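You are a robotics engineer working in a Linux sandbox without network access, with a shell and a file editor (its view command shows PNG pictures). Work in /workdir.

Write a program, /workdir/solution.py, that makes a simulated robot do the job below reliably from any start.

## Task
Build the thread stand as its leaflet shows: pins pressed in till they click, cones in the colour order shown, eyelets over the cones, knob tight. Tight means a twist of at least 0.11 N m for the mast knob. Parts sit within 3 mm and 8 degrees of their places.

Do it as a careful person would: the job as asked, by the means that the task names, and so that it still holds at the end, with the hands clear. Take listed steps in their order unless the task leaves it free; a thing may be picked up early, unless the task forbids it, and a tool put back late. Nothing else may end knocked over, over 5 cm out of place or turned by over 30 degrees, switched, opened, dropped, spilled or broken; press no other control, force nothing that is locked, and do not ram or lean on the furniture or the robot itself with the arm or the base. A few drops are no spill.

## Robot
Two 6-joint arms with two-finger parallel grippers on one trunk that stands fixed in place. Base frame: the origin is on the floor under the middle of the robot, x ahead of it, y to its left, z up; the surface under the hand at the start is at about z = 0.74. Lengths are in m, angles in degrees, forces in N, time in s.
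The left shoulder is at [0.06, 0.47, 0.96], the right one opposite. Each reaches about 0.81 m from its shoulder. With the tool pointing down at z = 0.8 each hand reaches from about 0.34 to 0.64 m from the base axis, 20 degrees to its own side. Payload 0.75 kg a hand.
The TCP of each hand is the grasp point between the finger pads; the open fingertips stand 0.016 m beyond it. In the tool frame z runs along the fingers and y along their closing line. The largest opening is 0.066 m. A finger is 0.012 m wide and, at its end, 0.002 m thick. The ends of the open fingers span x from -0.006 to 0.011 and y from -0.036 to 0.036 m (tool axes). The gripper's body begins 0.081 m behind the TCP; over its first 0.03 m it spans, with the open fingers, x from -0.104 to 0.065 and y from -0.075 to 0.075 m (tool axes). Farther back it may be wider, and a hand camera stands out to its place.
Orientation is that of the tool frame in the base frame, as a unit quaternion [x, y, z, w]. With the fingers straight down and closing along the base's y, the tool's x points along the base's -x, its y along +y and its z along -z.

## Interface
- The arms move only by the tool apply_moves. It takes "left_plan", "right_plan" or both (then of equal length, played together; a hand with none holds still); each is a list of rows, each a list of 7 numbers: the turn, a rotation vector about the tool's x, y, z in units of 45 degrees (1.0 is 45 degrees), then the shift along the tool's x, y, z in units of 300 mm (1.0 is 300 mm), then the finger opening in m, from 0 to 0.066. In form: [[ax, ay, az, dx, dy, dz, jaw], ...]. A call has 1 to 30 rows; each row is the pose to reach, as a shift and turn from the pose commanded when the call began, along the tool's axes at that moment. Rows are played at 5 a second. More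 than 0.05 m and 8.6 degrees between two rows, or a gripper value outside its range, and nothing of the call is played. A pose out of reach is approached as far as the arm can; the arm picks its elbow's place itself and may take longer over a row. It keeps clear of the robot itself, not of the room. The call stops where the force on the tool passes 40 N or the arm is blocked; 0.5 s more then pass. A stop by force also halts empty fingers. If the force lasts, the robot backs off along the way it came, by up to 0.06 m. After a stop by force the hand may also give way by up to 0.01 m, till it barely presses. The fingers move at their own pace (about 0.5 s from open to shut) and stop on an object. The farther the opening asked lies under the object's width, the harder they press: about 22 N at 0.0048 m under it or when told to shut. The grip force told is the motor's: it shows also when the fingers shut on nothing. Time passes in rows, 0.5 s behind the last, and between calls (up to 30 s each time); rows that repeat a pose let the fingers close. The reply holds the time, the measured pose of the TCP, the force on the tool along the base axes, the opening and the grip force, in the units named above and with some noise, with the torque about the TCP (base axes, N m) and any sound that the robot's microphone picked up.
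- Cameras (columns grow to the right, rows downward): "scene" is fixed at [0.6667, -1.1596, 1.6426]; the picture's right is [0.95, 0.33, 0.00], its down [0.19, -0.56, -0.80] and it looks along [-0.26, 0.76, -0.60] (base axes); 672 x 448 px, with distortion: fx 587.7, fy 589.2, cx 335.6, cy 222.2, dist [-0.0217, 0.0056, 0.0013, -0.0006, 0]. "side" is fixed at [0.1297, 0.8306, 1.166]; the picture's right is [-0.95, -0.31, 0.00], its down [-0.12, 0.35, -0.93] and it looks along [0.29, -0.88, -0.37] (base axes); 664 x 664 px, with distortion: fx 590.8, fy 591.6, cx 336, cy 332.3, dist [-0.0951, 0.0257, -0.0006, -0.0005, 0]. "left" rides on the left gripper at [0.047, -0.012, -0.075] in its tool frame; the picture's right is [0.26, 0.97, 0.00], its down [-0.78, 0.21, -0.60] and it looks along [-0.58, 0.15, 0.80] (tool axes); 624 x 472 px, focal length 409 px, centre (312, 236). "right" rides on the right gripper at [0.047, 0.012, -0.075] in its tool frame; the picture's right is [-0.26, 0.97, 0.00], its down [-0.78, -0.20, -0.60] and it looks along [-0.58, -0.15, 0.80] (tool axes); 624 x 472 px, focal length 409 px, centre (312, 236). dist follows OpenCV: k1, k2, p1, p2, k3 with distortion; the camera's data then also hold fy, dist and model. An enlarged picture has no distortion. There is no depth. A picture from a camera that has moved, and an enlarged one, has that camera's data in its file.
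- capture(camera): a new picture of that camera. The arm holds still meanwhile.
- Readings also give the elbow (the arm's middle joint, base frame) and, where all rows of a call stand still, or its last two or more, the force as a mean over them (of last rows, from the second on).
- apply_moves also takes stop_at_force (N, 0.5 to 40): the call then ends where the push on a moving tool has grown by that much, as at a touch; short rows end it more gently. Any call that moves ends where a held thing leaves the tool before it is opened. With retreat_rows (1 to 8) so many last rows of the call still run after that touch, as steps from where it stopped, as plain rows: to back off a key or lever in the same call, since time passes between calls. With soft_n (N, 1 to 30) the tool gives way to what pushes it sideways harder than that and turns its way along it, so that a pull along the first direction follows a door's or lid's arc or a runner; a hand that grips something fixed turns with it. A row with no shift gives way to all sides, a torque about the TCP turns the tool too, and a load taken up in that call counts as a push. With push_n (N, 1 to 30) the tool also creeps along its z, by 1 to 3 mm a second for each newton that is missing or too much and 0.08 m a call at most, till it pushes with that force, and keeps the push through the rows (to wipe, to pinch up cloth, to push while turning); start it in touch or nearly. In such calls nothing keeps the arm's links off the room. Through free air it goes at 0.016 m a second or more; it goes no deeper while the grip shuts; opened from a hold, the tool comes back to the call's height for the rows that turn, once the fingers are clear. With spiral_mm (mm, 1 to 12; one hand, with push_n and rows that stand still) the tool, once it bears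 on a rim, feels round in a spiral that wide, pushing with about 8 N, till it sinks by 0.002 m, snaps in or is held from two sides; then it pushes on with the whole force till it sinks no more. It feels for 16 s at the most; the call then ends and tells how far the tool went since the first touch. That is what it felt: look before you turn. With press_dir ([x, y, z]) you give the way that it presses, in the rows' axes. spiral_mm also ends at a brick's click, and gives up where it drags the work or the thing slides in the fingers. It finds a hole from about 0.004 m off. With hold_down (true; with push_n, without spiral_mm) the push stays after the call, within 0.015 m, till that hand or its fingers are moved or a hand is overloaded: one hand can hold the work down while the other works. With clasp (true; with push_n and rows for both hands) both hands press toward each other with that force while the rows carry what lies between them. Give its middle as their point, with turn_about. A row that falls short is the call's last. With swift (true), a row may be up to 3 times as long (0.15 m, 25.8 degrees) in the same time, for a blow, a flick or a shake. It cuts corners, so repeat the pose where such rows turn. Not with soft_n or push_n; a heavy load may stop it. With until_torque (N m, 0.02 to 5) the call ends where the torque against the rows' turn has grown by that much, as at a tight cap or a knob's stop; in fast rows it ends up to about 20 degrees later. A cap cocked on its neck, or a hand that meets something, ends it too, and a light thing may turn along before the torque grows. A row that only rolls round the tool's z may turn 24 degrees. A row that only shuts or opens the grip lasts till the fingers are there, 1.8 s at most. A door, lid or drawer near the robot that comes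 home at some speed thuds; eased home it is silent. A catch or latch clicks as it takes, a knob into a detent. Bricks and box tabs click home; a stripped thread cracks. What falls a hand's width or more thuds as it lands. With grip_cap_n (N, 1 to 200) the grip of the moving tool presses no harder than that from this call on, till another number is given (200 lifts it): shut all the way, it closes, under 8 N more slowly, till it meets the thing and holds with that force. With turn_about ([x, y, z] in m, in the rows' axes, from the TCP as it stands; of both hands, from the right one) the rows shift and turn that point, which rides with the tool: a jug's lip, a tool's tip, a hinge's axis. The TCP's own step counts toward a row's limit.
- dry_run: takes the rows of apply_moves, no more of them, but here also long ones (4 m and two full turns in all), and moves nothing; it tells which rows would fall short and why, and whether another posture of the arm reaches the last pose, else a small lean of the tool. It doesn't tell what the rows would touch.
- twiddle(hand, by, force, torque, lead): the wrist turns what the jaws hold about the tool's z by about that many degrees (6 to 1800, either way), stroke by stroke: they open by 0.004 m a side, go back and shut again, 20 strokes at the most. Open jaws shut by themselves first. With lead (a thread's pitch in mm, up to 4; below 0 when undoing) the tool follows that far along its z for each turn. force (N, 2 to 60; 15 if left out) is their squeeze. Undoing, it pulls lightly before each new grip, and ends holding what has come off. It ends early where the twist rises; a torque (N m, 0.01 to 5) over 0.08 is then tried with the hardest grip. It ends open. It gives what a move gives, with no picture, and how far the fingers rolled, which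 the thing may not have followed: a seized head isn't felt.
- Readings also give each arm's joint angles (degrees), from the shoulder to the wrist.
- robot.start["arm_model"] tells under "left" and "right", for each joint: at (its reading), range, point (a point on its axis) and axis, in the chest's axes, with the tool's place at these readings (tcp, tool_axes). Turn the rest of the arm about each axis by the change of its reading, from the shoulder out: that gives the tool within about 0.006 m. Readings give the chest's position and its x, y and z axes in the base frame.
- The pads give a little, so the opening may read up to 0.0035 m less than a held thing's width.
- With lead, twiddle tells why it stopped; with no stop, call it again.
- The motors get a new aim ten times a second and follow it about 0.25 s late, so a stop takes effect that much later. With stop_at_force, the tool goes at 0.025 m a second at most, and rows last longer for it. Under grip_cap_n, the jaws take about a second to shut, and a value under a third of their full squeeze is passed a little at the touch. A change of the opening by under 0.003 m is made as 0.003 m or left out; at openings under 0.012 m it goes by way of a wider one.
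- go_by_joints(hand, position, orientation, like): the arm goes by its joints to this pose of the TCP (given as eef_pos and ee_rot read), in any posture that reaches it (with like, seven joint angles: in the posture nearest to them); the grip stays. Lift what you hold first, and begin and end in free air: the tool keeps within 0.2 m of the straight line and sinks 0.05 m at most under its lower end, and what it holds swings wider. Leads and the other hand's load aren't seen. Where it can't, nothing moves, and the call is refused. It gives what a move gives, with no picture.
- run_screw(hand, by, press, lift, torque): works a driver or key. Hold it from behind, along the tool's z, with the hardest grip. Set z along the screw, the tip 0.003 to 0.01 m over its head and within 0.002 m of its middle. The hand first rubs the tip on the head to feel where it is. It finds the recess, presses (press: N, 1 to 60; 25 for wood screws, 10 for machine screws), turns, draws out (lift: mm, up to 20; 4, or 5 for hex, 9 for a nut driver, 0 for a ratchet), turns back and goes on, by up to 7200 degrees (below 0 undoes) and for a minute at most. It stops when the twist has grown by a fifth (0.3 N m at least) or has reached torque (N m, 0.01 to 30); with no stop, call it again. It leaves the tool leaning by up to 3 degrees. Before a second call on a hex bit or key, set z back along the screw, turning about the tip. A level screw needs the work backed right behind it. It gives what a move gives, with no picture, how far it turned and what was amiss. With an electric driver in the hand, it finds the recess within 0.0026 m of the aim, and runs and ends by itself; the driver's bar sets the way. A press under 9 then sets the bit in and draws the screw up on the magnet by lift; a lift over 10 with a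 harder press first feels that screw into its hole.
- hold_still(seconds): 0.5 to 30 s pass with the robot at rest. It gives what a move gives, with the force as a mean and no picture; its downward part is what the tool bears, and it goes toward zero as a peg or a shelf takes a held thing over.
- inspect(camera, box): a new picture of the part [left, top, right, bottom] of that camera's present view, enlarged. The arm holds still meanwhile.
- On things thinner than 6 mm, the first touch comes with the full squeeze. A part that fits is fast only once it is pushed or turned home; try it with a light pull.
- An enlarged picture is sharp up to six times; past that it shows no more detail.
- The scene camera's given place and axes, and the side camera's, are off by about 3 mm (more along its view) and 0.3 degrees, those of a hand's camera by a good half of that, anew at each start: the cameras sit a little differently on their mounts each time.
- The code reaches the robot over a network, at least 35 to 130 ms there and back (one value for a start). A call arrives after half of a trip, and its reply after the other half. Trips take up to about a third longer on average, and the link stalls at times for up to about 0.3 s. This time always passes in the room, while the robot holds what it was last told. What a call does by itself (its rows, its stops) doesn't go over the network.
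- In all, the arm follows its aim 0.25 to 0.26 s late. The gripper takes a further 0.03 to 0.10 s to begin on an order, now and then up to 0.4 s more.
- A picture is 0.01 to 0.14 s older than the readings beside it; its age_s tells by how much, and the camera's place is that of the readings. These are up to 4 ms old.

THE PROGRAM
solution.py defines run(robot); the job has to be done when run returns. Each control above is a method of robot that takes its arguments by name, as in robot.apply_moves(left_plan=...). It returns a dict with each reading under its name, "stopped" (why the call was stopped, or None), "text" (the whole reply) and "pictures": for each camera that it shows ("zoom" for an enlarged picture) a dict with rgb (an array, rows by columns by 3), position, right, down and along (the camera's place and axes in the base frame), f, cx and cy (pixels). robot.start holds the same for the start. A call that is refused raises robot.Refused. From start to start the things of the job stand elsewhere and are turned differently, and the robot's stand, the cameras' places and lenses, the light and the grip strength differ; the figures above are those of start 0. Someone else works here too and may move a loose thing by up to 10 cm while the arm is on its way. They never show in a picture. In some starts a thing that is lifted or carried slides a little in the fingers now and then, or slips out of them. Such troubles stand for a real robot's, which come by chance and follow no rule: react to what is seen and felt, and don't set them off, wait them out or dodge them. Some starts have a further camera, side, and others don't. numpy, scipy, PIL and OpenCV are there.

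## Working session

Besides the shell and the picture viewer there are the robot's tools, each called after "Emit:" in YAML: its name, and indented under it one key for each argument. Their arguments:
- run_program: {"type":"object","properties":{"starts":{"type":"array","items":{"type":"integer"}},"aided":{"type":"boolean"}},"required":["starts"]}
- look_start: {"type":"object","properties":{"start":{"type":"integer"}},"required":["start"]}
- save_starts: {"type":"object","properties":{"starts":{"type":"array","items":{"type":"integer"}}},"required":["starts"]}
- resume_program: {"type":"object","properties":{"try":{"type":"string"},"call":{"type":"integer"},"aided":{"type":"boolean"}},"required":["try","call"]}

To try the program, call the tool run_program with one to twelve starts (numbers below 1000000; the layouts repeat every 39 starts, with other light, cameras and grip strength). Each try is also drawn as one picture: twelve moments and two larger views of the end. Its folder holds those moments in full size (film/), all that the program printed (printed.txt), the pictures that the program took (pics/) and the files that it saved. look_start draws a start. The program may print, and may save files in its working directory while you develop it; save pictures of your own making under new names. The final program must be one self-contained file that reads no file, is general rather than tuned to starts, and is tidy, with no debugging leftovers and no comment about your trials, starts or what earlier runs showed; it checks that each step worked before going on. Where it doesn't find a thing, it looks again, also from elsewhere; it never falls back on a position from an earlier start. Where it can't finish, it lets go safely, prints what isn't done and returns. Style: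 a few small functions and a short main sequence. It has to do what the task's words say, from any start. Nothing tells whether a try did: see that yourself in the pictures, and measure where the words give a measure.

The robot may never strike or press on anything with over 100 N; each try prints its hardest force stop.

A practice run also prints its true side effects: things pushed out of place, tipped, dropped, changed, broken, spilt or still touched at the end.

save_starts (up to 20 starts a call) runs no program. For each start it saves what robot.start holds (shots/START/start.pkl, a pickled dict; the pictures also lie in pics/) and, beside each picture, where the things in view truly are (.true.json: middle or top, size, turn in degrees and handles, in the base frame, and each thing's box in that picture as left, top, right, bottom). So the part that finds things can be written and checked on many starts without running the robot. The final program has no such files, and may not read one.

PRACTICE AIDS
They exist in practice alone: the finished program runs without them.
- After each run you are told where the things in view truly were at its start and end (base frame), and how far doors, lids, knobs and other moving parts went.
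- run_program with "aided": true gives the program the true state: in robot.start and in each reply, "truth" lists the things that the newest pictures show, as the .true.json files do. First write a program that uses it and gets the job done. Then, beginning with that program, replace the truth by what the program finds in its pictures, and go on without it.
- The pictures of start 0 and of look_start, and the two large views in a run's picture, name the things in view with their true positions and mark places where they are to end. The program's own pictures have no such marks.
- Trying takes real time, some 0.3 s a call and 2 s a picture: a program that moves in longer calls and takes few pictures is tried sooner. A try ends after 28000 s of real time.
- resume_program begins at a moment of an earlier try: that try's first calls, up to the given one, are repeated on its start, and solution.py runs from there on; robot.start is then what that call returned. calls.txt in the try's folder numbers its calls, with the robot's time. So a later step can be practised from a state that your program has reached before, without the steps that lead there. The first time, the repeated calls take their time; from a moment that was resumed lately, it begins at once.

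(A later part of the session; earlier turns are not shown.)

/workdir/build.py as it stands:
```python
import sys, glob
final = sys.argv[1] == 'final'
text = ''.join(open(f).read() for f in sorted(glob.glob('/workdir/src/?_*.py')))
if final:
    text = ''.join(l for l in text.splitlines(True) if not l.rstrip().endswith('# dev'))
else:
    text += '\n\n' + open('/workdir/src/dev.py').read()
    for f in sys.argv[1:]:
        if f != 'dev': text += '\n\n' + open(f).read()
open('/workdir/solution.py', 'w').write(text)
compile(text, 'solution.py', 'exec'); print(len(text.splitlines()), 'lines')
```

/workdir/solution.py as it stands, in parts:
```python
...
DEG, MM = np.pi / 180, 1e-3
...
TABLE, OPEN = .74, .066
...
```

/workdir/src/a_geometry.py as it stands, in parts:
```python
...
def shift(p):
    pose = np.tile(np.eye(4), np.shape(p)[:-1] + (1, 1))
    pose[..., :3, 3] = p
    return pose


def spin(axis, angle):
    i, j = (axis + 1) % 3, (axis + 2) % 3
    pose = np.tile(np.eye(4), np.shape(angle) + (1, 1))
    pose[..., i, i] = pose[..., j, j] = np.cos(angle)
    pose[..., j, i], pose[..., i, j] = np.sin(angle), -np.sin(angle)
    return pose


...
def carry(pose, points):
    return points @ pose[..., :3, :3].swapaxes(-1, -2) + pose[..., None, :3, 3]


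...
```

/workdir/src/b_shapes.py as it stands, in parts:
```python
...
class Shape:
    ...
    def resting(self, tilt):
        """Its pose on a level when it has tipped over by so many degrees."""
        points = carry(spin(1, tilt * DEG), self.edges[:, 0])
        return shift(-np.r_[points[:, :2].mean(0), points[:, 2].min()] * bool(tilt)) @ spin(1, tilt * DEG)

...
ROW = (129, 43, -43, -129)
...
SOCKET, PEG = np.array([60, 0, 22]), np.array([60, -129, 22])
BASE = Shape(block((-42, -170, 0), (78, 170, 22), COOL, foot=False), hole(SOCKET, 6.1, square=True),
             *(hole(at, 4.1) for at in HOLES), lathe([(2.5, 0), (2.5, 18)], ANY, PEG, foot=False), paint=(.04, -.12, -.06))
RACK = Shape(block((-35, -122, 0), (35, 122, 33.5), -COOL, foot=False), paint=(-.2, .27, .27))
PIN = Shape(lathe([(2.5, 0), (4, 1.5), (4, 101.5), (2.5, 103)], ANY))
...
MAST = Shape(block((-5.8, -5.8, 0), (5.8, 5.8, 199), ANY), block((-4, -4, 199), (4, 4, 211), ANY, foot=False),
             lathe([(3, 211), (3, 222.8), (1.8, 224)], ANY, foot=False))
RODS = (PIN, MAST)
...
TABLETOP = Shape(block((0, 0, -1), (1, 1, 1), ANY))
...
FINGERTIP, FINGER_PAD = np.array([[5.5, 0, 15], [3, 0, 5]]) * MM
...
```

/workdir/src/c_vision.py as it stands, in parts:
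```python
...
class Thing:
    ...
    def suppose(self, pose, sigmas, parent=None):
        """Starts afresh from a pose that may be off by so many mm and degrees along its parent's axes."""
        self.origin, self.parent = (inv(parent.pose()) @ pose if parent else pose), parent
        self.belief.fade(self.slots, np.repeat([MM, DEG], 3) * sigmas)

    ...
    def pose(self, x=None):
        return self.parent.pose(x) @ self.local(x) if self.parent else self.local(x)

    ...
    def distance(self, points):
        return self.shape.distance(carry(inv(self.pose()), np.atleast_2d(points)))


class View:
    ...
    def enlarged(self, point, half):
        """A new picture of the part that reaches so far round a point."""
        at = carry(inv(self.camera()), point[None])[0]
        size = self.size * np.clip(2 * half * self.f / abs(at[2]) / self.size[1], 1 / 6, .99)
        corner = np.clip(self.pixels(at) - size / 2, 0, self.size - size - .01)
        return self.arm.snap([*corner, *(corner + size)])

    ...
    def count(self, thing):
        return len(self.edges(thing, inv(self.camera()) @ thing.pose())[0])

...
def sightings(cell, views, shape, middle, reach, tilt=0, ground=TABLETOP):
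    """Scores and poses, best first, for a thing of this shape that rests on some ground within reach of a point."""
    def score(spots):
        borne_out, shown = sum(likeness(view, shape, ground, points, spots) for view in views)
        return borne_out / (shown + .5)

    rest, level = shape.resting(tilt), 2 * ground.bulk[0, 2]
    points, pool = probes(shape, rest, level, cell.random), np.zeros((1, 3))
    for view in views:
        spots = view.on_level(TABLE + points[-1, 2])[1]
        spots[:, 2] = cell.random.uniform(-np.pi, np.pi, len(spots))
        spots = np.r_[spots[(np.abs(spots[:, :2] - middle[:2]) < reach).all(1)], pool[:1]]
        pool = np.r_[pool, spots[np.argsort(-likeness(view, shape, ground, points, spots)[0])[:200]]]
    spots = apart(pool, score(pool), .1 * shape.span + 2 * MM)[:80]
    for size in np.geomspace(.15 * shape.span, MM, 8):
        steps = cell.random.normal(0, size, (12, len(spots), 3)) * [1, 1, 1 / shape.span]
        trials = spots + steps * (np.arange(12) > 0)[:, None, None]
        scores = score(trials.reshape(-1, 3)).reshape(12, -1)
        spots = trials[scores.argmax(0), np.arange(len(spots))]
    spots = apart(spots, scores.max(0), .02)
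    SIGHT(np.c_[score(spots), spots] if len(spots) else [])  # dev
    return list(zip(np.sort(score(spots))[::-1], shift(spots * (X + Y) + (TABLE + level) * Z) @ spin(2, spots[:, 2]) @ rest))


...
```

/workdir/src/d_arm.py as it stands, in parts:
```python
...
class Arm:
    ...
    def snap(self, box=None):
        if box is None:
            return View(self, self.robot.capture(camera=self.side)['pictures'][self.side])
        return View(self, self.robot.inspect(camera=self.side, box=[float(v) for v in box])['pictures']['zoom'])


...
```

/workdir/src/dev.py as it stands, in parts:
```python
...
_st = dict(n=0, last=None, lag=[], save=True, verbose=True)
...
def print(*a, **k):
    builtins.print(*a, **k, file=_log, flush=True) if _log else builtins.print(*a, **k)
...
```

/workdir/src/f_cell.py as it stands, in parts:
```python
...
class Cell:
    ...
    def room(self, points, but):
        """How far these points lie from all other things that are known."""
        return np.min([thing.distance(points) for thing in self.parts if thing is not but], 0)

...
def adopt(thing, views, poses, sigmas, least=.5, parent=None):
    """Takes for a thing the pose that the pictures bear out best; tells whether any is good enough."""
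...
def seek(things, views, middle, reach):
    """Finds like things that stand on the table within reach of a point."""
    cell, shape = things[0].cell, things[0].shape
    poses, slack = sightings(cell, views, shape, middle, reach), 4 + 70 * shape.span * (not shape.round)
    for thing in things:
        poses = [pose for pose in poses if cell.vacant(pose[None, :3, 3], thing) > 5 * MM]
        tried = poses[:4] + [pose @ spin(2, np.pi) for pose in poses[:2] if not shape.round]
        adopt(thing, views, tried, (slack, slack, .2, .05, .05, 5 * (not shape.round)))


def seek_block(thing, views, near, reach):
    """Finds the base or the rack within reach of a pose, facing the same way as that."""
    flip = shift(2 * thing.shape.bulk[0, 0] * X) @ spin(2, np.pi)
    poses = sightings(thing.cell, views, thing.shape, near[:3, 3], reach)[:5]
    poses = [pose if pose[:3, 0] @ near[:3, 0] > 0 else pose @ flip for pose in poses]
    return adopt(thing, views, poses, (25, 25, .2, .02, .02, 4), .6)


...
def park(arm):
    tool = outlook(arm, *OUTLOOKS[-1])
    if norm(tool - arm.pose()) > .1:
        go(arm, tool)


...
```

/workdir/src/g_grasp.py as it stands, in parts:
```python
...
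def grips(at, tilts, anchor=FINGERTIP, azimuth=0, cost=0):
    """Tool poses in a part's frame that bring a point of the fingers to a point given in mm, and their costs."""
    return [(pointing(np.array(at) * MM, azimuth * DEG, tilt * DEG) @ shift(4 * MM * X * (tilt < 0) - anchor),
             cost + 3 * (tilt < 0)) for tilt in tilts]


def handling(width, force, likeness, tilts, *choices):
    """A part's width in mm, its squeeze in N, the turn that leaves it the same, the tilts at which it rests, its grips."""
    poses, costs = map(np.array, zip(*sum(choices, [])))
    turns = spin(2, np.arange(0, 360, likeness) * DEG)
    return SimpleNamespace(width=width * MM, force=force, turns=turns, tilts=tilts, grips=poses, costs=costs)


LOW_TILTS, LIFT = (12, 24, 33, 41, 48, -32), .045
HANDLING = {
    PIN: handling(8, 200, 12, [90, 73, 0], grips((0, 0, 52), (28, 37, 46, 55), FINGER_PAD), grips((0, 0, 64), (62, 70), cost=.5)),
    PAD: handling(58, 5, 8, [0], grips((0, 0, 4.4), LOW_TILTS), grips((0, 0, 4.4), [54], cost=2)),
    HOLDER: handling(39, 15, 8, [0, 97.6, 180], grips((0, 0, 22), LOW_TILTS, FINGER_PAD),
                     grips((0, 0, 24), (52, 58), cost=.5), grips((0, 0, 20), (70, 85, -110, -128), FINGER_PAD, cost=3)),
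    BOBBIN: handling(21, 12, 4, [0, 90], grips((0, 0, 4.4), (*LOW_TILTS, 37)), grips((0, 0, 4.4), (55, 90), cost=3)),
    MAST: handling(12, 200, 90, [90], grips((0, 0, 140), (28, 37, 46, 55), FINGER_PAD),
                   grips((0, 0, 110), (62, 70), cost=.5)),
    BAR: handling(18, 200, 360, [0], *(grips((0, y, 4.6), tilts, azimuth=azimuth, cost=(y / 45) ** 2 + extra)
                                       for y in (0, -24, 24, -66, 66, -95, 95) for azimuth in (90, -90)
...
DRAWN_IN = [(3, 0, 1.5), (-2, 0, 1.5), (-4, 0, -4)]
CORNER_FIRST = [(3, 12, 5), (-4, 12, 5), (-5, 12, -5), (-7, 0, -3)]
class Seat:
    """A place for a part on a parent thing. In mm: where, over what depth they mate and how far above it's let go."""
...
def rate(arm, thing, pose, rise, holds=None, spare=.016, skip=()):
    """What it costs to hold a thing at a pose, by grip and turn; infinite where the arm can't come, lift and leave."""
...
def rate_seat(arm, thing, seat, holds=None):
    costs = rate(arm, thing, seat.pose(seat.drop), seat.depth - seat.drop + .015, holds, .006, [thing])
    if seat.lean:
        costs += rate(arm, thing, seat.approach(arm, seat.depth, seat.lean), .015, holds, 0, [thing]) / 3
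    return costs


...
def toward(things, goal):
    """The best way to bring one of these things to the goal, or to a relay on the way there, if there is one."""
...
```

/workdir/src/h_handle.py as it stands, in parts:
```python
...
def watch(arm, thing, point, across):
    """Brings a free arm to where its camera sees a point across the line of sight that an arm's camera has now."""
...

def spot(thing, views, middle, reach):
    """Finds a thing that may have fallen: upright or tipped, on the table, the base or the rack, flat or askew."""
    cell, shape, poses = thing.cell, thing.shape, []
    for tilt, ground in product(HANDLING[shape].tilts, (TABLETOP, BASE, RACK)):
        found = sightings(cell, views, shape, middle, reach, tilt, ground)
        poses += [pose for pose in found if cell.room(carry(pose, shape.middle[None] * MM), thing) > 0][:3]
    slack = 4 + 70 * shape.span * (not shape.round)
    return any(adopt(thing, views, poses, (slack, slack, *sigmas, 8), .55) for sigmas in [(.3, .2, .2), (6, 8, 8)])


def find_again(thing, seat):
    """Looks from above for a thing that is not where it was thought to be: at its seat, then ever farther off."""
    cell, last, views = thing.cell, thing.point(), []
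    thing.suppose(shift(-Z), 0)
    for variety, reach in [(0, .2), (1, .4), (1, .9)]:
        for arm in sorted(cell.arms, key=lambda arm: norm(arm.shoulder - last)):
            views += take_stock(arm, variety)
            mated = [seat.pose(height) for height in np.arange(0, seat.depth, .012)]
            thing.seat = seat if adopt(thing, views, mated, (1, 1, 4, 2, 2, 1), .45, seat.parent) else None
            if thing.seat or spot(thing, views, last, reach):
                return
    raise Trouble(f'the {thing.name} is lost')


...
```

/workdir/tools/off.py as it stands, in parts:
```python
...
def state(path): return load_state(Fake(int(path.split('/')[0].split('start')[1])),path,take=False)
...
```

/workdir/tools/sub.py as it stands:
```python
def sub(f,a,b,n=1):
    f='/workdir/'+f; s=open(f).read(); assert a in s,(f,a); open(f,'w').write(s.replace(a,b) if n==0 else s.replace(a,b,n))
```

```bash
cd /workdir; python - <<'E'
exec(open('tools/sub.py').read())
sub('src/c_vision.py',"""    return list(zip(np.sort(score(spots))[::-1], shift(spots * (X + Y) + (TABLE + level) * Z) @ spin(2, spots[:, 2]) @ rest))""",
"""    return score(spots), shift(spots * (X + Y) + (TABLE + level) * Z) @ spin(2, spots[:, 2]) @ rest""")
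sub('src/f_cell.py',"sightings(cell, views, shape, middle, reach), 4","sightings(cell, views, shape, middle, reach)[1], 4")
sub('src/f_cell.py',"near[:3, 3], reach)[:5]","near[:3, 3], reach)[1][:5]")
s=open('src/h_handle.py').read()
a=s.index('def spot('); b=s.index('def find_again(')
s=s[:a]+'''def close_ups(thing):
    """Whole and enlarged pictures of the place where a thing is thought to be, from two or three sides."""
    views, point = [], thing.point(thing.shape.middle)
    for arm in sorted(thing.cell.arms, key=lambda arm: norm(arm.shoulder - point)):
        while len(views) < 6 and watch(arm, thing, point, arm):
            views += [view := arm.snap(), view.enlarged(point, .6 * thing.shape.span + .02)]
        park(arm)
    return views


def spot(thing, views, middle, reach):
    """Finds a thing that may have fallen: upright or tipped, on the table, the base or the rack, flat or askew."""
    def confirmed(views, poses):
        return any(adopt(thing, views, poses, (slack, slack, *sigmas, 8), .55) for sigmas in [(.3, .2, .2), (6, 8, 8)])

    cell, shape, found = thing.cell, thing.shape, []
    slack, centre = 4 + 70 * shape.span * (not shape.round), np.r_[shape.middle * MM, 1]
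    for tilt, ground in product(HANDLING[shape].tilts, (TABLETOP, BASE, RACK)):
        scored = zip(*sightings(cell, views, shape, middle, reach, tilt, ground))
        found += [(score, pose) for score, pose in scored if cell.room((pose @ centre)[:3], thing) > 0][:3]
    poses = [pose for _, pose in sorted(found, key=lambda sighting: -sighting[0])]
    if shape not in RODS and confirmed(views, poses):
        return True
    for _ in range(min(len(poses), 2)):
        thing.suppose(poses[0], 0)
        near, nearer_views = thing.distance(np.array(poses) @ centre @ np.eye(4, 3)) < .04, close_ups(thing)
        thing.suppose(shift(-Z), 0)
        if nearer_views and confirmed(nearer_views, np.array(poses)[near]):
            return True
        poses = list(np.array(poses)[~near])
    return False


'''+s[b:]
open('src/h_handle.py','w').write(s)
E
cat > /tmp/t26.py <<'E'
exec(open('/workdir/tools/off.py').read())
import sys
_st.update(verbose=False,locate=False,adopt=False,plans=False)
def cases(c,shape,r,n):
    B=c.base.pose(); out=[]
    while len(out)<n:
        kind=r.choice(['plate','lean','behind','front'],p=[.45,.25,.1,.2]); yaw=r.uniform(-np.pi,np.pi); y=r.uniform(-.16,.16)
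        if kind=='plate': p=shift([r.uniform(-.035,.07),y,.022])@spin(2,yaw)@shape.resting(90)
        elif kind=='lean':
            tl=73 if shape is PIN else 82
            p=shift([.095 if shape is PIN else .08,y,0])@spin(2,np.pi+r.uniform(-.8,.8))@shape.resting(tl)
        elif kind=='behind': p=shift([r.uniform(.085,.14),y,0])@spin(2,np.pi/2+r.uniform(-.6,.6))@shape.resting(90)
        else: p=shift([r.uniform(-.2,.1),r.uniform(-.4,.4),0])@spin(2,yaw)@shape.resting(90)
        p=B@p
        if shape is MAST and r.random()<.5 and kind=='lean': p=p@shift(.224*Z)@spin(0,np.pi)
        pts=carry(p,np.outer(np.linspace(0,2,12),shape.middle*MM))
        if min(t.distance(pts).min() for t in c.parts if t.shape is not shape or t.placed)>.002: out.append((kind,p))
    return out
def trial(shape,step,runs,n=10):
    res={}
    for run in runs:
        c=state(f'046_start{run}/s{step}'); r=np.random.default_rng(run)
        if shape is PIN: t=[p for p in c.pins if not p.placed][0]; goal=Seat(c.base,(0,ROW[step],3.6),18.4,7,1.5,DRAWN_IN,clicks=True)
        else: t=c.mast; goal=Seat(c.base,SOCKET-18*Z,18,1,1.5,CORNER_FIRST)
        t.seat=None
        for kind,p in cases(c,shape,r,n):
            t.suppose(p,0); w=toward([t],goal); res.setdefault(kind,[]).append('-' if not w else 'G' if w.seat is goal else 'r')
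    print({k:''.join(v) for k,v in sorted(res.items())},'fail',sum(v.count('-') for v in res.values()),flush=True)
if __name__=='__main__':
    t0=time.time(); trial(PIN,2,[1,5,8,9,11,16]); print(time.time()-t0); trial(MAST,13,[1,5,8,9,11,16]); print(time.time()-t0)
E
python build.py exp/common.py exp/x2.py; python /tmp/t26.py
```

```text
1817 lines
{np.str_('behind'): '---', np.str_('front'): 'GGGGGGG', np.str_('lean'): '-----------G----G---G', np.str_('plate'): '-GGGG-GGGG-GGGGGG-G-GGGGGGG-G'} fail 27
37.0794358253479
{np.str_('behind'): '----------', np.str_('front'): 'GGGGGGGG-GG-GG-G-', np.str_('lean'): 'G', np.str_('plate'): '--G----G------------------------'} fail 44
67.68169116973877
```

```bash
cd /workdir; cat > /tmp/t27.py <<'E'
__name__='x'; exec(open('/tmp/t26.py').read())
def table(shape,step,runs,heights,tilts,n=14):
    keys=[(h,t) for h in heights for t in tilts]; holds=np.array([grips((0,0,h),[t])[0][0] for h,t in keys]); rows=[]; kinds=[]; goals=[]
    for run in runs:
        c=state(f'046_start{run}/s{step}'); r=np.random.default_rng(run)
        if shape is PIN: t=[p for p in c.pins if not p.placed][0]; goal=Seat(c.base,(0,ROW[step],3.6),18.4,7,1.5,DRAWN_IN,clicks=True)
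        else: t=c.mast; goal=Seat(c.base,SOCKET-18*Z,18,1,1.5,CORNER_FIRST)
        t.seat=None; G=np.array([np.isfinite(rate_seat(a,t,goal,holds).min(1)) for a in c.arms])
        for kind,p in cases(c,shape,r,n):
            t.suppose(p,0); rows.append([np.isfinite(rate(a,t,p,LIFT,holds,spare=SPARE).min(1)) for a in c.arms]); kinds.append(kind); goals.append(G)
    rows,goals,kinds=np.array(rows),np.array(goals),np.array(kinds)
    print('pickable',{k:(int(rows[kinds==k].any((1,2)).sum()),int((kinds==k).sum())) for k in map(str,set(kinds))},'direct',(rows&goals).any((1,2)).sum(),'of',len(rows))
    for name,M in(('direct',(rows&goals).any(1)),('pick',rows.any(1))):
        left=np.ones(len(M),bool); out=[]
        while (g:=M[left].sum(0)).max()>0: k=g.argmax(); out.append((keys[k],int(g[k]))); left&=~M[:,k]
        print(' ',name,out,flush=True)
for SPARE in(.016,.008):
    table(PIN,2,[1,5,8,9,11,16],(15,35,52,64,80,92),(-90,-75,-62,-50,-40,-30,30,40,50,62,75,90))
    table(MAST,13,[1,5,8,9,11,16],(20,60,110,140,185),(-150,-140,-130,-115,-90,-65,-50,-40,-30,30,40,50,65,90,115,130,140,150))
E
time python /tmp/t27.py
```

```text
pickable {'lean': (25, 27), 'front': (10, 10), 'plate': (39, 41), 'behind': (0, 6)} direct 73 of 84
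  direct [((92, -75), 59), ((15, -40), 4), ((35, -40), 2), ((35, 62), 2), ((35, -50), 1), ((35, 75), 1), ((64, -40), 1), ((80, -75), 1), ((80, -40), 1), ((80, 62), 1)]
  pick [((92, -75), 59), ((15, -40), 4), ((35, -75), 3), ((35, -40), 2), ((35, 62), 2), ((64, -40), 1), ((80, -75), 1), ((80, -40), 1), ((80, 62), 1)]
pickable {'behind': (4, 16), 'front': (23, 23), 'plate': (33, 41), 'lean': (3, 4)} direct 36 of 84
  direct [((110, -65), 23), ((185, -65), 8), ((140, -65), 3), ((110, 50), 2)]
  pick [((20, 90), 35), ((185, -90), 9), ((110, -65), 5), ((20, 115), 4), ((185, -65), 4), ((20, -90), 3), ((140, 90), 2), ((140, -65), 1)]
pickable {'lean': (27, 27), 'front': (10, 10), 'plate': (40, 41), 'behind': (0, 6)} direct 73 of 84
  direct [((92, -75), 61), ((92, -50), 5), ((15, -30), 2), ((35, -50), 1), ((35, 62), 1), ((35, 75), 1), ((80, -75), 1), ((80, 62), 1)]
  pick [((92, -75), 61), ((92, 90), 7), ((35, -40), 4), ((15, -75), 2), ((15, -90), 1), ((15, -50), 1), ((15, 75), 1)]
pickable {'behind': (4, 16), 'front': (23, 23), 'plate': (34, 41), 'lean': (3, 4)} direct 37 of 84
  direct [((110, -65), 23), ((185, -65), 8), ((140, -65), 3), ((110, 50), 2), ((185, 50), 1)]
  pick [((20, 90), 35), ((185, -90), 9), ((110, -65), 5), ((20, 115), 4), ((185, -65), 4), ((20, -90), 3), ((140, 90), 2), ((140, -65), 1), ((185, -40), 1)]
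real	3m49.127s
user	5m38.841s
sys	0m10.709s
```

```bash
cd /workdir; python - <<'E'
exec(open('tools/sub.py').read())
sub('src/g_grasp.py',"""    PIN: handling(8, 200, 12, [90, 73, 0], grips((0, 0, 52), (28, 37, 46, 55), FINGER_PAD), grips((0, 0, 64), (62, 70), cost=.5)),
""","""    PIN: handling(8, 200, 12, [90, 73, 0], grips((0, 0, 52), (28, 37, 46, 55), FINGER_PAD), grips((0, 0, 64), (62, 70), cost=.5),
                  *(grips((0, 0, z), (62, -40, -55), cost=2) for z in (35, 80)), grips((0, 0, 92), [-75], cost=2)),
""")
sub('src/g_grasp.py',"""                   grips((0, 0, 110), (62, 70), cost=.5)),
""","""                   grips((0, 0, 110), (62, 70), cost=.5), grips((0, 0, 110), (50, -50, -65), cost=1),
                   *(grips((0, 0, z), (90, 115, -65, -115), cost=4) for z in (45, 170))),
""")
s=open('src/h_handle.py').read()
a=s.index('def close_ups('); b=s.index('def find_again(')
s=s[:a]+'''def close_ups(thing, pose):
    """Whole and enlarged pictures, from three sides, of a place where a lost thing may be."""
    thing.suppose(pose, 0)
    views, point = [], thing.point(thing.shape.middle)
    for arm in sorted(thing.cell.arms, key=lambda arm: norm(arm.shoulder - point)):
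        while len(views) < 6 and watch(arm, thing, point, arm):
            views += [view := arm.snap(), view.enlarged(point, .6 * thing.shape.span + .02)]
        park(arm)
    thing.suppose(shift(-Z), 0)
    return views


def candidates(thing, views, middle, reach):
    """Poses, likeliest first, of a thing that may have fallen: upright or tipped, on the table, the base or the rack."""
    cell, shape, found = thing.cell, thing.shape, []
    for tilt, ground in product(HANDLING[shape].tilts, (TABLETOP, BASE, RACK)):
        scored = zip(*sightings(cell, views, shape, middle, reach, tilt, ground))
        found += [(score, pose) for score, pose in scored if cell.room(carry(pose, shape.middle[None] * MM), thing) > 0][:3]
    poses = [pose for _, pose in sorted(found, key=lambda sighting: -sighting[0])]
    ends = [np.eye(4)] + [shift(2 * MM * MAST.middle) @ spin(0, np.pi)] * (shape is MAST)
    return [pose @ end for pose in poses for end in ends]


def spot(thing, views, middle, reach):
    """Finds a thing that lies flat or askew near a point; takes a closer look where the pictures leave a doubt."""
    def confirmed(views, poses):
        return any(adopt(thing, views, poses, (slack, slack, *sigmas, 8), .55) for sigmas in [(.3, .2, .2), (6, 8, 8)])

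    shape, poses = thing.shape, candidates(thing, views, middle, reach)
    slack = 4 + 70 * shape.span * (not shape.round)
    if shape not in RODS and confirmed(views, poses):
        return True
    for _ in range(2):
        gaps = [norm(carry(pose - poses[0], shape.middle[None] * MM)) for pose in poses]
        near, poses = ([pose for pose, gap in zip(poses, gaps) if (gap < .045) == side] for side in (True, False))
        if near and (nearer := close_ups(thing, near[0])) and confirmed(nearer, near):
            return True
    return False


'''+s[b:]
s=s.replace("gaps = [norm(carry(pose - poses[0]","offsets = [norm(carry(pose - poses[0]").replace("[pose for pose, gap in zip(poses, gaps) if (gap < .045) == side]","[pose for pose, offset in zip(poses, offsets) if (offset < .045) == side]")
open('src/h_handle.py','w').write(s)
E
python build.py exp/common.py exp/x2.py; python /tmp/t26.py
```

```text
1826 lines
{np.str_('behind'): '---', np.str_('front'): 'GGGGGGG', np.str_('lean'): 'GG-G-GGGG-GGGGGGGGGGG', np.str_('plate'): 'GGGGG-GGGG-GGGGGGGGGGGGGGGGGG'} fail 8
60.616132974624634
{np.str_('behind'): '-G-------r', np.str_('front'): 'GGGGGGGG-GGrGG-Gr', np.str_('lean'): 'G', np.str_('plate'): 'rrG----Grr-r-GrGG-rr-rrr--Gr-rr-'} fail 22
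115.62707138061523
```

```bash
cd /workdir; python - <<'E'
exec(open('tools/sub.py').read())
sub('src/g_grasp.py',"(62, -40, -55), cost=2) for z in (35, 80)), grips((0, 0, 92), [-75], cost=2))","(62, -40, -55), cost=5) for z in (35, 80)), grips((0, 0, 92), [-75], cost=6))")
sub('src/g_grasp.py',"(50, -50, -65), cost=1)","(50, -50, -65), cost=4)")
sub('src/g_grasp.py',"(90, 115, -65, -115), cost=4)","(90, 115, -65, -115), cost=7)")
E
python build.py exp/common.py exp/x2.py
```

```text
1826 lines
```

Emit:
run_program:
  starts: [0,3,7,12,19,27,30,37]
  aided: true

```text
start 0: the program ran to its end; ended at 1022 s after 686 calls; force stops 0; side effects: none; picture: runs/051_start0/film.png
truly, at the start (base frame, m): felt pad middle [0.307, -0.322, 0.744], turned 17.0 degrees; cone holder middle [0.382, -0.517, 0.759], turned -79.0 degrees; overlock cone middle [0.473, 0.192, 0.795], turned 179.0 degrees; felt pad middle [0.616, -0.39, 0.744], turned -58.0 degrees; cone holder middle [0.39, -0.372, 0.759], turned 148.0 degrees; overlock cone middle [0.349, 0.36, 0.795], turned -179.0 degrees; felt pad middle [0.29, -0.522, 0.744], turned 129.0 degrees; cone holder middle [0.199, -0.508, 0.759], turned -165.0 degrees; overlock cone middle [0.459, 0.321, 0.795], turned 19.0 degrees; felt pad middle [0.214, -0.357, 0.744], turned 101.0 degrees; cone holder middle [0.299, -0.236, 0.759], turned 6.0 degrees; overlock cone middle [0.553, 0.283, 0.795], turned -136.0 degrees; mast middle [0.485, -0.49, 0.856], turned -90.0 degrees; guide bar middle [0.227, 0.245, 0.746], turned -91.0 degrees; wound bobbin middle [0.265, -0.055, 0.745], turned -123.0 degrees; spool pin middle [0.485, -0.29, 0.795], turned -90.0 degrees
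truly, at the end (base frame, m): felt pad middle [0.307, -0.322, 0.744], turned 17.0 degrees; cone holder middle [0.382, -0.517, 0.759], turned -79.0 degrees; overlock cone middle [0.473, 0.192, 0.795], turned 179.0 degrees; felt pad middle [0.616, -0.39, 0.744], turned -58.0 degrees; cone holder middle [0.39, -0.372, 0.759], turned 148.0 degrees; overlock cone middle [0.349, 0.36, 0.795], turned -179.0 degrees; felt pad middle [0.29, -0.522, 0.744], turned 129.0 degrees; cone holder middle [0.199, -0.508, 0.759], turned -165.0 degrees; overlock cone middle [0.459, 0.321, 0.795], turned 19.0 degrees; felt pad middle [0.214, -0.357, 0.744], turned 101.0 degrees; cone holder middle [0.299, -0.236, 0.759], turned 6.0 degrees; overlock cone middle [0.553, 0.283, 0.795], turned -136.0 degrees; mast middle [0.485, -0.49, 0.856], turned -90.0 degrees; guide bar middle [0.227, 0.245, 0.746], turned -91.0 degrees; wound bobbin middle [0.265, -0.055, 0.745], turned -123.0 degrees; spool pin middle [0.392, -0.196, 0.795], turned -179.0 degrees

start 3: the program ran to its end; ended at 192 s after 87 calls; force stops 0; side effects: none; picture: runs/051_start3/film.png
truly, at the start (base frame, m): felt pad middle [0.333, -0.074, 0.744], turned -146.0 degrees; cone holder middle [0.651, -0.402, 0.759], turned -146.0 degrees; overlock cone middle [0.376, 0.128, 0.795], turned 125.0 degrees; felt pad middle [0.443, -0.522, 0.744], turned 97.0 degrees; cone holder middle [0.329, -0.308, 0.759], turned -99.0 degrees; overlock cone middle [0.459, 0.236, 0.795], turned 125.0 degrees; felt pad middle [0.421, -0.237, 0.744], turned 99.0 degrees; cone holder middle [0.311, -0.496, 0.759], turned -76.0 degrees; overlock cone middle [0.496, 0.389, 0.795], turned 170.0 degrees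; felt pad middle [0.39, -0.391, 0.744], turned -37.0 degrees; cone holder middle [0.321, -0.182, 0.759], turned -141.0 degrees; overlock cone middle [0.756, 0.264, 0.795], turned -42.0 degrees; mast middle [0.551, -0.43, 0.856], turned -88.0 degrees; guide bar middle [0.342, 0.377, 0.746], turned -86.0 degrees; wound bobbin middle [0.295, 0.124, 0.745], turned 124.0 degrees; spool pin middle [0.545, -0.23, 0.795], turned -88.0 degrees
truly, at the end (base frame, m): felt pad middle [0.333, -0.074, 0.744], turned -146.0 degrees; cone holder middle [0.651, -0.402, 0.759], turned -146.0 degrees; overlock cone middle [0.376, 0.128, 0.795], turned 125.0 degrees; felt pad middle [0.443, -0.522, 0.744], turned 97.0 degrees; cone holder middle [0.329, -0.308, 0.759], turned -99.0 degrees; overlock cone middle [0.459, 0.236, 0.795], turned 125.0 degrees; felt pad middle [0.421, -0.237, 0.744], turned 99.0 degrees; cone holder middle [0.311, -0.496, 0.759], turned -76.0 degrees; overlock cone middle [0.496, 0.389, 0.795], turned 170.0 degrees; felt pad middle [0.39, -0.391, 0.744], turned -37.0 degrees; cone holder middle [0.321, -0.182, 0.759], turned -141.0 degrees; overlock cone middle [0.756, 0.264, 0.795], turned -42.0 degrees; mast middle [0.551, -0.43, 0.856], turned -88.0 degrees; guide bar middle [0.342, 0.377, 0.746], turned -86.0 degrees; wound bobbin middle [0.295, 0.124, 0.745], turned 124.0 degrees; spool pin middle [0.544, 0.061, 0.766], turned -55.0 degrees

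start 7: the program ran to its end; ended at 207 s after 88 calls; force stops 0; side effects: none; picture: runs/051_start7/film.png
truly, at the start (base frame, m): felt pad middle [0.239, 0.015, 0.744], turned -68.0 degrees; cone holder middle [0.247, -0.3, 0.759], turned 125.0 degrees; overlock cone middle [0.646, 0.386, 0.795], turned -31.0 degrees; felt pad middle [0.346, -0.186, 0.744], turned -101.0 degrees; cone holder middle [0.346, -0.344, 0.759], turned 74.0 degrees; overlock cone middle [0.455, 0.364, 0.795], turned 148.0 degrees; felt pad middle [0.648, -0.225, 0.744], turned -47.0 degrees; cone holder middle [0.229, -0.388, 0.759], turned 124.0 degrees; overlock cone middle [0.306, 0.517, 0.795], turned 161.0 degrees; felt pad middle [0.309, -0.427, 0.744], turned 163.0 degrees; cone holder middle [0.272, -0.16, 0.759], turned -87.0 degrees; overlock cone middle [0.377, 0.272, 0.795], turned -88.0 degrees; mast middle [0.478, -0.421, 0.856], turned -82.0 degrees; guide bar middle [0.268, 0.234, 0.746], turned -83.0 degrees; wound bobbin middle [0.512, -0.098, 0.745], turned 39.0 degrees; spool pin middle [0.449, -0.223, 0.795], turned -82.0 degrees
truly, at the end (base frame, m): felt pad middle [0.239, 0.015, 0.744], turned -68.0 degrees; cone holder middle [0.247, -0.3, 0.759], turned 125.0 degrees; overlock cone middle [0.646, 0.386, 0.795], turned -31.0 degrees; felt pad middle [0.346, -0.186, 0.744], turned -101.0 degrees; cone holder middle [0.346, -0.344, 0.759], turned 74.0 degrees; overlock cone middle [0.455, 0.364, 0.795], turned 148.0 degrees; felt pad middle [0.648, -0.225, 0.744], turned -47.0 degrees; cone holder middle [0.229, -0.388, 0.759], turned 124.0 degrees; overlock cone middle [0.306, 0.517, 0.795], turned 161.0 degrees; felt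 pad middle [0.309, -0.427, 0.744], turned 163.0 degrees; cone holder middle [0.272, -0.16, 0.759], turned -87.0 degrees; overlock cone middle [0.377, 0.272, 0.795], turned -88.0 degrees; mast middle [0.478, -0.421, 0.856], turned -82.0 degrees; guide bar middle [0.268, 0.234, 0.746], turned -83.0 degrees; wound bobbin middle [0.512, -0.098, 0.745], turned 39.0 degrees; spool pin middle [0.445, -0.078, 0.766], turned -85.0 degrees

start 12: the program ran to its end; ended at 200 s after 88 calls; force stops 0; side effects: none; picture: runs/051_start12/film.png
truly, at the start (base frame, m): felt pad middle [0.477, -0.243, 0.744], turned -35.0 degrees; cone holder middle [0.704, -0.332, 0.759], turned 152.0 degrees; overlock cone middle [0.472, 0.463, 0.795], turned 115.0 degrees; felt pad middle [0.484, -0.348, 0.744], turned -78.0 degrees; cone holder middle [0.387, -0.406, 0.759], turned -54.0 degrees; overlock cone middle [0.465, 0.361, 0.795], turned -8.0 degrees; felt pad middle [0.398, 0.128, 0.744], turned -91.0 degrees; cone holder middle [0.317, -0.042, 0.759], turned 51.0 degrees; overlock cone middle [0.644, 0.401, 0.795], turned 25.0 degrees; felt pad middle [0.35, -0.277, 0.744], turned -167.0 degrees; cone holder middle [0.386, -0.206, 0.759], turned -94.0 degrees; overlock cone middle [0.573, 0.269, 0.795], turned -84.0 degrees; mast middle [0.589, -0.407, 0.856], turned -87.0 degrees; guide bar middle [0.368, 0.33, 0.746], turned -95.0 degrees; wound bobbin middle [0.616, -0.039, 0.745], turned 104.0 degrees; spool pin middle [0.579, -0.207, 0.795], turned -87.0 degrees
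truly, at the end (base frame, m): felt pad middle [0.477, -0.243, 0.744], turned -35.0 degrees; cone holder middle [0.704, -0.332, 0.759], turned 152.0 degrees; overlock cone middle [0.472, 0.463, 0.795], turned 115.0 degrees; felt pad middle [0.484, -0.348, 0.744], turned -78.0 degrees; cone holder middle [0.387, -0.406, 0.759], turned -54.0 degrees; overlock cone middle [0.465, 0.361, 0.795], turned -8.0 degrees; felt pad middle [0.398, 0.128, 0.744], turned -91.0 degrees; cone holder middle [0.317, -0.042, 0.759], turned 51.0 degrees; overlock cone middle [0.644, 0.401, 0.795], turned 25.0 degrees; felt pad middle [0.35, -0.277, 0.744], turned -167.0 degrees; cone holder middle [0.386, -0.206, 0.759], turned -94.0 degrees; overlock cone middle [0.573, 0.269, 0.795], turned -84.0 degrees; mast middle [0.589, -0.407, 0.856], turned -87.0 degrees; guide bar middle [0.368, 0.33, 0.746], turned -95.0 degrees; wound bobbin middle [0.616, -0.039, 0.745], turned 104.0 degrees; spool pin middle [0.514, -0.042, 0.766], turned 27.0 degrees

start 19: the program ran to its end; ended at 412 s after 170 calls; force stops 0; side effects: none; picture: runs/051_start19/film.png
truly, at the start (base frame, m): felt pad middle [0.415, -0.232, 0.744], turned -105.0 degrees; cone holder middle [0.649, -0.413, 0.759], turned -174.0 degrees; overlock cone middle [0.293, 0.077, 0.795], turned -87.0 degrees; felt pad middle [0.391, -0.42, 0.744], turned 170.0 degrees; cone holder middle [0.433, -0.326, 0.759], turned -59.0 degrees; overlock cone middle [0.689, 0.284, 0.795], turned -43.0 degrees; felt pad middle [0.31, -0.213, 0.744], turned -65.0 degrees; cone holder middle [0.319, -0.322, 0.759], turned 51.0 degrees; overlock cone middle [0.499, 0.392, 0.795], turned -74.0 degrees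; felt pad middle [0.673, -0.286, 0.744], turned 5.0 degrees; cone holder middle [0.28, -0.088, 0.759], turned 103.0 degrees; overlock cone middle [0.498, 0.301, 0.795], turned -97.0 degrees; mast middle [0.535, -0.39, 0.856], turned -90.0 degrees; guide bar middle [0.321, 0.431, 0.746], turned -68.0 degrees; wound bobbin middle [0.555, -0.059, 0.745], turned 21.0 degrees; spool pin middle [0.535, -0.19, 0.795], turned -90.0 degrees
truly, at the end (base frame, m): felt pad middle [0.415, -0.232, 0.744], turned -105.0 degrees; cone holder middle [0.649, -0.413, 0.759], turned -174.0 degrees; overlock cone middle [0.293, 0.077, 0.795], turned -87.0 degrees; felt pad middle [0.391, -0.42, 0.744], turned 170.0 degrees; cone holder middle [0.433, -0.326, 0.759], turned -59.0 degrees; overlock cone middle [0.689, 0.284, 0.795], turned -43.0 degrees; felt pad middle [0.31, -0.213, 0.744], turned -65.0 degrees; cone holder middle [0.319, -0.322, 0.759], turned 51.0 degrees; overlock cone middle [0.499, 0.392, 0.795], turned -74.0 degrees; felt pad middle [0.673, -0.286, 0.744], turned 5.0 degrees; cone holder middle [0.28, -0.088, 0.759], turned 103.0 degrees; overlock cone middle [0.498, 0.301, 0.795], turned -97.0 degrees; mast middle [0.535, -0.391, 0.856], turned -90.0 degrees; guide bar middle [0.321, 0.431, 0.746], turned -68.0 degrees; wound bobbin middle [0.555, -0.059, 0.745], turned 21.0 degrees; spool pin middle [0.555, -0.039, 0.755], turned 117.0 degrees

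start 27: the program ran to its end; ended at 188 s after 87 calls; force stops 0; side effects: none; picture: runs/051_start27/film.png
truly, at the start (base frame, m): felt pad middle [0.362, -0.001, 0.744], turned 143.0 degrees; cone holder middle [0.372, -0.472, 0.759], turned -142.0 degrees; overlock cone middle [0.702, 0.317, 0.795], turned -176.0 degrees; felt pad middle [0.491, -0.335, 0.744], turned 118.0 degrees; cone holder middle [0.409, -0.299, 0.759], turned -153.0 degrees; overlock cone middle [0.454, 0.314, 0.795], turned 133.0 degrees; felt pad middle [0.492, -0.242, 0.744], turned -178.0 degrees; cone holder middle [0.32, -0.374, 0.759], turned -3.0 degrees; overlock cone middle [0.471, 0.437, 0.795], turned 75.0 degrees; felt pad middle [0.496, -0.441, 0.744], turned 50.0 degrees; cone holder middle [0.365, -0.103, 0.759], turned -152.0 degrees; overlock cone middle [0.492, 0.217, 0.795], turned -116.0 degrees; mast middle [0.645, -0.474, 0.856], turned -74.0 degrees; guide bar middle [0.332, 0.286, 0.746], turned -87.0 degrees; wound bobbin middle [0.365, 0.084, 0.745], turned 128.0 degrees; spool pin middle [0.59, -0.282, 0.795], turned -74.0 degrees
truly, at the end (base frame, m): felt pad middle [0.362, -0.001, 0.744], turned 143.0 degrees; cone holder middle [0.372, -0.472, 0.759], turned -142.0 degrees; overlock cone middle [0.702, 0.317, 0.795], turned -176.0 degrees; felt pad middle [0.491, -0.335, 0.744], turned 118.0 degrees; cone holder middle [0.409, -0.299, 0.759], turned -153.0 degrees; overlock cone middle [0.454, 0.314, 0.795], turned 133.0 degrees; felt pad middle [0.492, -0.242, 0.744], turned -178.0 degrees; cone holder middle [0.32, -0.374, 0.759], turned -3.0 degrees; overlock cone middle [0.471, 0.437, 0.795], turned 75.0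 degrees; felt pad middle [0.496, -0.441, 0.744], turned 50.0 degrees; cone holder middle [0.365, -0.103, 0.759], turned -152.0 degrees; overlock cone middle [0.492, 0.217, 0.795], turned -116.0 degrees; mast middle [0.645, -0.474, 0.856], turned -74.0 degrees; guide bar middle [0.332, 0.286, 0.746], turned -87.0 degrees; wound bobbin middle [0.365, 0.084, 0.745], turned 128.0 degrees; spool pin middle [0.597, -0.102, 0.744], turned 152.0 degrees

start 30: the program ran to its end; ended at 1035 s after 727 calls; force stops 0; side effects: none; picture: runs/051_start30/film.png
truly, at the start (base frame, m): felt pad middle [0.347, -0.28, 0.744], turned -155.0 degrees; cone holder middle [0.418, -0.456, 0.759], turned -168.0 degrees; overlock cone middle [0.451, 0.261, 0.795], turned -78.0 degrees; felt pad middle [0.441, -0.209, 0.744], turned -92.0 degrees; cone holder middle [0.345, -0.379, 0.759], turned 20.0 degrees; overlock cone middle [0.436, 0.494, 0.795], turned -128.0 degrees; felt pad middle [0.34, -0.161, 0.744], turned 165.0 degrees; cone holder middle [0.645, -0.365, 0.759], turned 2.0 degrees; overlock cone middle [0.579, 0.428, 0.795], turned 84.0 degrees; felt pad middle [0.427, -0.377, 0.744], turned 24.0 degrees; cone holder middle [0.292, -0.075, 0.759], turned 142.0 degrees; overlock cone middle [0.469, 0.397, 0.795], turned 147.0 degrees; mast middle [0.535, -0.39, 0.856], turned -90.0 degrees; guide bar middle [0.323, 0.325, 0.746], turned 92.0 degrees; wound bobbin middle [0.306, 0.143, 0.745], turned -141.0 degrees; spool pin middle [0.535, -0.19, 0.795], turned -90.0 degrees
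truly, at the end (base frame, m): felt pad middle [0.347, -0.28, 0.744], turned -155.0 degrees; cone holder middle [0.418, -0.456, 0.759], turned -168.0 degrees; overlock cone middle [0.451, 0.261, 0.795], turned -78.0 degrees; felt pad middle [0.441, -0.209, 0.744], turned -92.0 degrees; cone holder middle [0.345, -0.379, 0.759], turned 20.0 degrees; overlock cone middle [0.436, 0.494, 0.795], turned -128.0 degrees; felt pad middle [0.34, -0.161, 0.744], turned 165.0 degrees; cone holder middle [0.645, -0.365, 0.759], turned 2.0 degrees; overlock cone middle [0.579, 0.428, 0.795], turned 84.0 degrees; felt pad middle [0.427, -0.377, 0.744], turned 24.0 degrees; cone holder middle [0.292, -0.075, 0.759], turned 142.0 degrees; overlock cone middle [0.469, 0.397, 0.795], turned 147.0 degrees; mast middle [0.534, -0.391, 0.856], turned -90.0 degrees; guide bar middle [0.323, 0.325, 0.746], turned 92.0 degrees; wound bobbin middle [0.306, 0.143, 0.745], turned -141.0 degrees; spool pin middle [0.44, 0.162, 0.795], turned 21.0 degrees

start 37: the program ran to its end; ended at 185 s after 90 calls; force stops 0; side effects: none; picture: runs/051_start37/film.png
truly, at the start (base frame, m): felt pad middle [0.339, -0.063, 0.744], turned -8.0 degrees; cone holder middle [0.753, -0.25, 0.759], turned 122.0 degrees; overlock cone middle [0.594, 0.376, 0.795], turned 83.0 degrees; felt pad middle [0.496, -0.253, 0.744], turned -99.0 degrees; cone holder middle [0.315, -0.354, 0.759], turned -42.0 degrees; overlock cone middle [0.461, 0.504, 0.795], turned -117.0 degrees; felt pad middle [0.479, -0.146, 0.744], turned -4.0 degrees; cone holder middle [0.383, -0.213, 0.759], turned -37.0 degrees; overlock cone middle [0.699, 0.422, 0.795], turned 75.0 degrees; felt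 pad middle [0.428, -0.366, 0.744], turned 177.0 degrees; cone holder middle [0.339, 0.121, 0.759], turned -51.0 degrees; overlock cone middle [0.51, 0.39, 0.795], turned -7.0 degrees; mast middle [0.585, -0.34, 0.856], turned -90.0 degrees; guide bar middle [0.34, 0.4, 0.746], turned -88.0 degrees; wound bobbin middle [0.348, 0.043, 0.745], turned 66.0 degrees; spool pin middle [0.585, -0.14, 0.795], turned -90.0 degrees
truly, at the end (base frame, m): felt pad middle [0.339, -0.063, 0.744], turned -8.0 degrees; cone holder middle [0.753, -0.25, 0.759], turned 122.0 degrees; overlock cone middle [0.594, 0.376, 0.795], turned 83.0 degrees; felt pad middle [0.496, -0.253, 0.744], turned -99.0 degrees; cone holder middle [0.315, -0.354, 0.759], turned -42.0 degrees; overlock cone middle [0.461, 0.504, 0.795], turned -117.0 degrees; felt pad middle [0.479, -0.146, 0.744], turned -4.0 degrees; cone holder middle [0.383, -0.213, 0.759], turned -37.0 degrees; overlock cone middle [0.699, 0.422, 0.795], turned 75.0 degrees; felt pad middle [0.428, -0.366, 0.744], turned 177.0 degrees; cone holder middle [0.339, 0.121, 0.759], turned -51.0 degrees; overlock cone middle [0.51, 0.39, 0.795], turned -7.0 degrees; mast middle [0.585, -0.342, 0.856], turned -90.0 degrees; guide bar middle [0.34, 0.4, 0.746], turned -88.0 degrees; wound bobbin middle [0.348, 0.043, 0.745], turned 66.0 degrees; spool pin middle [0.623, -0.039, 0.744], turned -31.0 degrees
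```

```bash
cd /workdir; for d in runs/051*; do echo == $d; grep -E "^(STEP|Trying|Stopped|The thread|missing|FOUND|PLAN|DROPPED)" $d/log.txt | cut -c1-170; done
```

```text
== runs/051_start0
STEP 1 pin cpu 42 wall 207
PLAN pin at [ 490. -283.  744.] right cost 0.5 tilt 28 off 0 goal [  0. 129.   4.]
DROPPED row 10 of 20
Trying again: dropped on purpose.
FOUND [491. -96. 759.] axis [-0.9  -0.31  0.3 ] [([0.487, -0.1, 0.76], -105.0, 109)]
PLAN pin at [538. -80. 743.] right cost 1.1 tilt 46 off 0 goal [  0. 129.   4.]
Trying again: the pin did not click.
PLAN pin at [392.  65. 875.] right cost 0.4  goal [  0. 129.   4.]
Trying again: the pin did not click.
PLAN pin at [387.  69. 887.] right cost 0.3  goal [  0. 129.   4.]
Trying again: the pin did not click.
PLAN pin at [387.  69. 883.] right cost 0.3  goal [  0. 129.   4.]
Trying again: the pin did not click.
PLAN pin at [384.  68. 890.] right cost 0.3  goal [  0. 129.   4.]
Trying again: the pin did not click.
PLAN pin at [387.  68. 888.] right cost 0.3  goal [  0. 129.   4.]
Trying again: the pin did not click.
PLAN pin at [386.  66. 884.] right cost 0.4  goal [  0. 129.   4.]
Trying again: the pin did not click.
PLAN pin at [386.  68. 884.] right cost 0.4  goal [  0. 129.   4.]
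Trying again: the pin did not click.
PLAN pin at [384.  67. 884.] right cost 0.5  goal [  0. 129.   4.]
Trying again: the pin did not click.
Trying FAILED STEP the pin is not in its place
Stopped: the pin is not in its place. Not done: mast, pin, pin, pin, pin, felt pad, felt pad, felt pad, felt pad, cone holder, cone holder, cone holder, cone holder, pink
== runs/051_start12
STEP 1 pin cpu 61 wall 250
PLAN pin at [ 576. -206.  744.] right cost 3.9 tilt 28 off 0 relay [  0. -43.   9.]
DROPPED row 7 of 9
Trying again: dropped on purpose.
FOUND [513. -40. 762.] axis [ 0.52 -0.86 -0.03] [([0.514, -0.042, 0.766], 27.0, 90)]
Trying FAILED STEP no way to bring the pin to its place
Stopped: no way to bring the pin to its place. Not done: mast, pin, pin, pin, pin, felt pad, felt pad, felt pad, felt pad, cone holder, cone holder, cone holder, cone hol
== runs/051_start19
STEP 1 pin cpu 54 wall 233
PLAN pin at [ 538. -195.  744.] right cost 2.1 tilt 55 off 0 goal [  0. 129.   4.]
DROPPED row 10 of 24
Trying again: dropped on purpose.
FOUND [602. -60. 748.] axis [-0.01  1.   -0.01] [([0.555, -0.039, 0.755], 117.0, 103)]
Trying FAILED STEP no way to bring the pin to its place
Stopped: no way to bring the pin to its place. Not done: mast, pin, pin, pin, pin, felt pad, felt pad, felt pad, felt pad, cone holder, cone holder, cone holder, cone hol
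== runs/051_start27
STEP 1 pin cpu 42 wall 194
PLAN pin at [ 592. -276.  744.] right cost 1.7 tilt 46 off 0 goal [  0. 129.   4.]
DROPPED row 6 of 15
Trying again: dropped on purpose.
FOUND [598. -94. 744.] axis [0.46 0.89 0.  ] [([0.597, -0.102, 0.744], 152.0, 90)]
Trying FAILED STEP no way to bring the pin to its place
Stopped: no way to bring the pin to its place. Not done: mast, pin, pin, pin, pin, felt pad, felt pad, felt pad, felt pad, cone holder, cone holder, cone holder, cone hol
== runs/051_start3
STEP 1 pin cpu 43 wall 205
PLAN pin at [ 545. -227.  744.] right cost 1.6 tilt 46 off 0 goal [  0. 129.   4.]
DROPPED row 13 of 19
Trying again: dropped on purpose.
FOUND [542.  62. 765.] axis [-0.82 -0.57 -0.01] [([0.544, 0.061, 0.766], -55.0, 90)]
Trying FAILED STEP no way to bring the pin to its place
Stopped: no way to bring the pin to its place. Not done: mast, pin, pin, pin, pin, felt pad, felt pad, felt pad, felt pad, cone holder, cone holder, cone holder, cone hol
== runs/051_start30
STEP 1 pin cpu 45 wall 210
PLAN pin at [ 540. -186.  744.] right cost 2.4 tilt 55 off 0 goal [  0. 129.   4.]
DROPPED row 2 of 24
Trying again: dropped on purpose.
FOUND [ 531. -184.  825.] axis [-0. -0.  1.] [([0.527, -0.188, 0.825], -89.0, 0)]
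PLAN pin at [ 531. -184.  773.] right cost 2.3 tilt 55 off 0 goal [  0. 129.   4.]
STEP 2 pin cpu 72 wall 430
PLAN pin at [ 541. -237.  744.] right cost 0.8 tilt 37 off 0 goal [ 0. 43.  4.]
STEP 3 pin cpu 77 wall 513
PLAN pin at [ 541. -288.  744.] right cost 0.5 tilt 28 off 0 goal [  0. -43.   4.]
DROPPED row 2 of 15
Trying again: dropped on purpose.
FOUND [ 524. -328.  778.] axis [-0.17 -0.98  0.  ] [([0.442, 0.164, 0.795], 21.0, 0)]
PLAN pin at [ 533. -277.  778.] right cost 1.7 tilt 62 off 0 goal [  0. -43.   4.]
Trying again: the pin did not click.
PLAN pin at [444.  -6. 879.] right cost 0.7  goal [  0. -43.   4.]
Trying again: the pin did not click.
PLAN pin at [441. -11. 881.] right cost 0.7  goal [  0. -43.   4.]
Trying again: the pin did not click.
PLAN pin at [443.  -9. 881.] right cost 0.7  goal [  0. -43.   4.]
Trying again: the pin did not click.
PLAN pin at [445.  -4. 881.] right cost 0.6  goal [  0. -43.   4.]
Trying again: the pin did not click.
PLAN pin at [443.  -8. 884.] right cost 0.6  goal [  0. -43.   4.]
Trying again: the pin did not click.
PLAN pin at [443.  -9. 879.] right cost 0.6  goal [  0. -43.   4.]
Trying again: the pin did not click.
PLAN pin at [442.  -7. 883.] right cost 0.5  goal [  0. -43.   4.]
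Trying again: the pin did not click.
PLAN pin at [443.  -8. 883.] right cost 0.4  goal [  0. -43.   4.]
Trying again: the pin did not click.
Trying FAILED STEP the pin is not in its place
Stopped: the pin is not in its place. Not done: mast, pin, pin, felt pad, felt pad, felt pad, felt pad, cone holder, cone holder, cone holder, cone holder, pink cone, red
== runs/051_start37
STEP 1 pin cpu 42 wall 201
PLAN pin at [ 579. -143.  744.] right cost 4.1 tilt 37 off 0 relay [  0. -43.   9.]
DROPPED row 10 of 14
Trying again: dropped on purpose.
FOUND [649. -62. 745.] axis [ 0.02  1.   -0.  ] [([0.623, -0.039, 0.744], -31.0, 90)]
Trying FAILED STEP no way to bring the pin to its place
Stopped: no way to bring the pin to its place. Not done: mast, pin, pin, pin, pin, felt pad, felt pad, felt pad, felt pad, cone holder, cone holder, cone holder, cone hol
== runs/051_start7
STEP 1 pin cpu 58 wall 243
PLAN pin at [ 453. -222.  744.] right cost 1.3 tilt 46 off 0 goal [  0. 129.   4.]
DROPPED row 9 of 24
Trying again: dropped on purpose.
FOUND [441. -78. 761.] axis [-1.   -0.09  0.  ] [([0.445, -0.078, 0.766], -85.0, 90)]
Trying FAILED STEP no way to bring the pin to its place
Stopped: no way to bring the pin to its place. Not done: mast, pin, pin, pin, pin, felt pad, felt pad, felt pad, felt pad, cone holder, cone holder, cone holder, cone hol
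```

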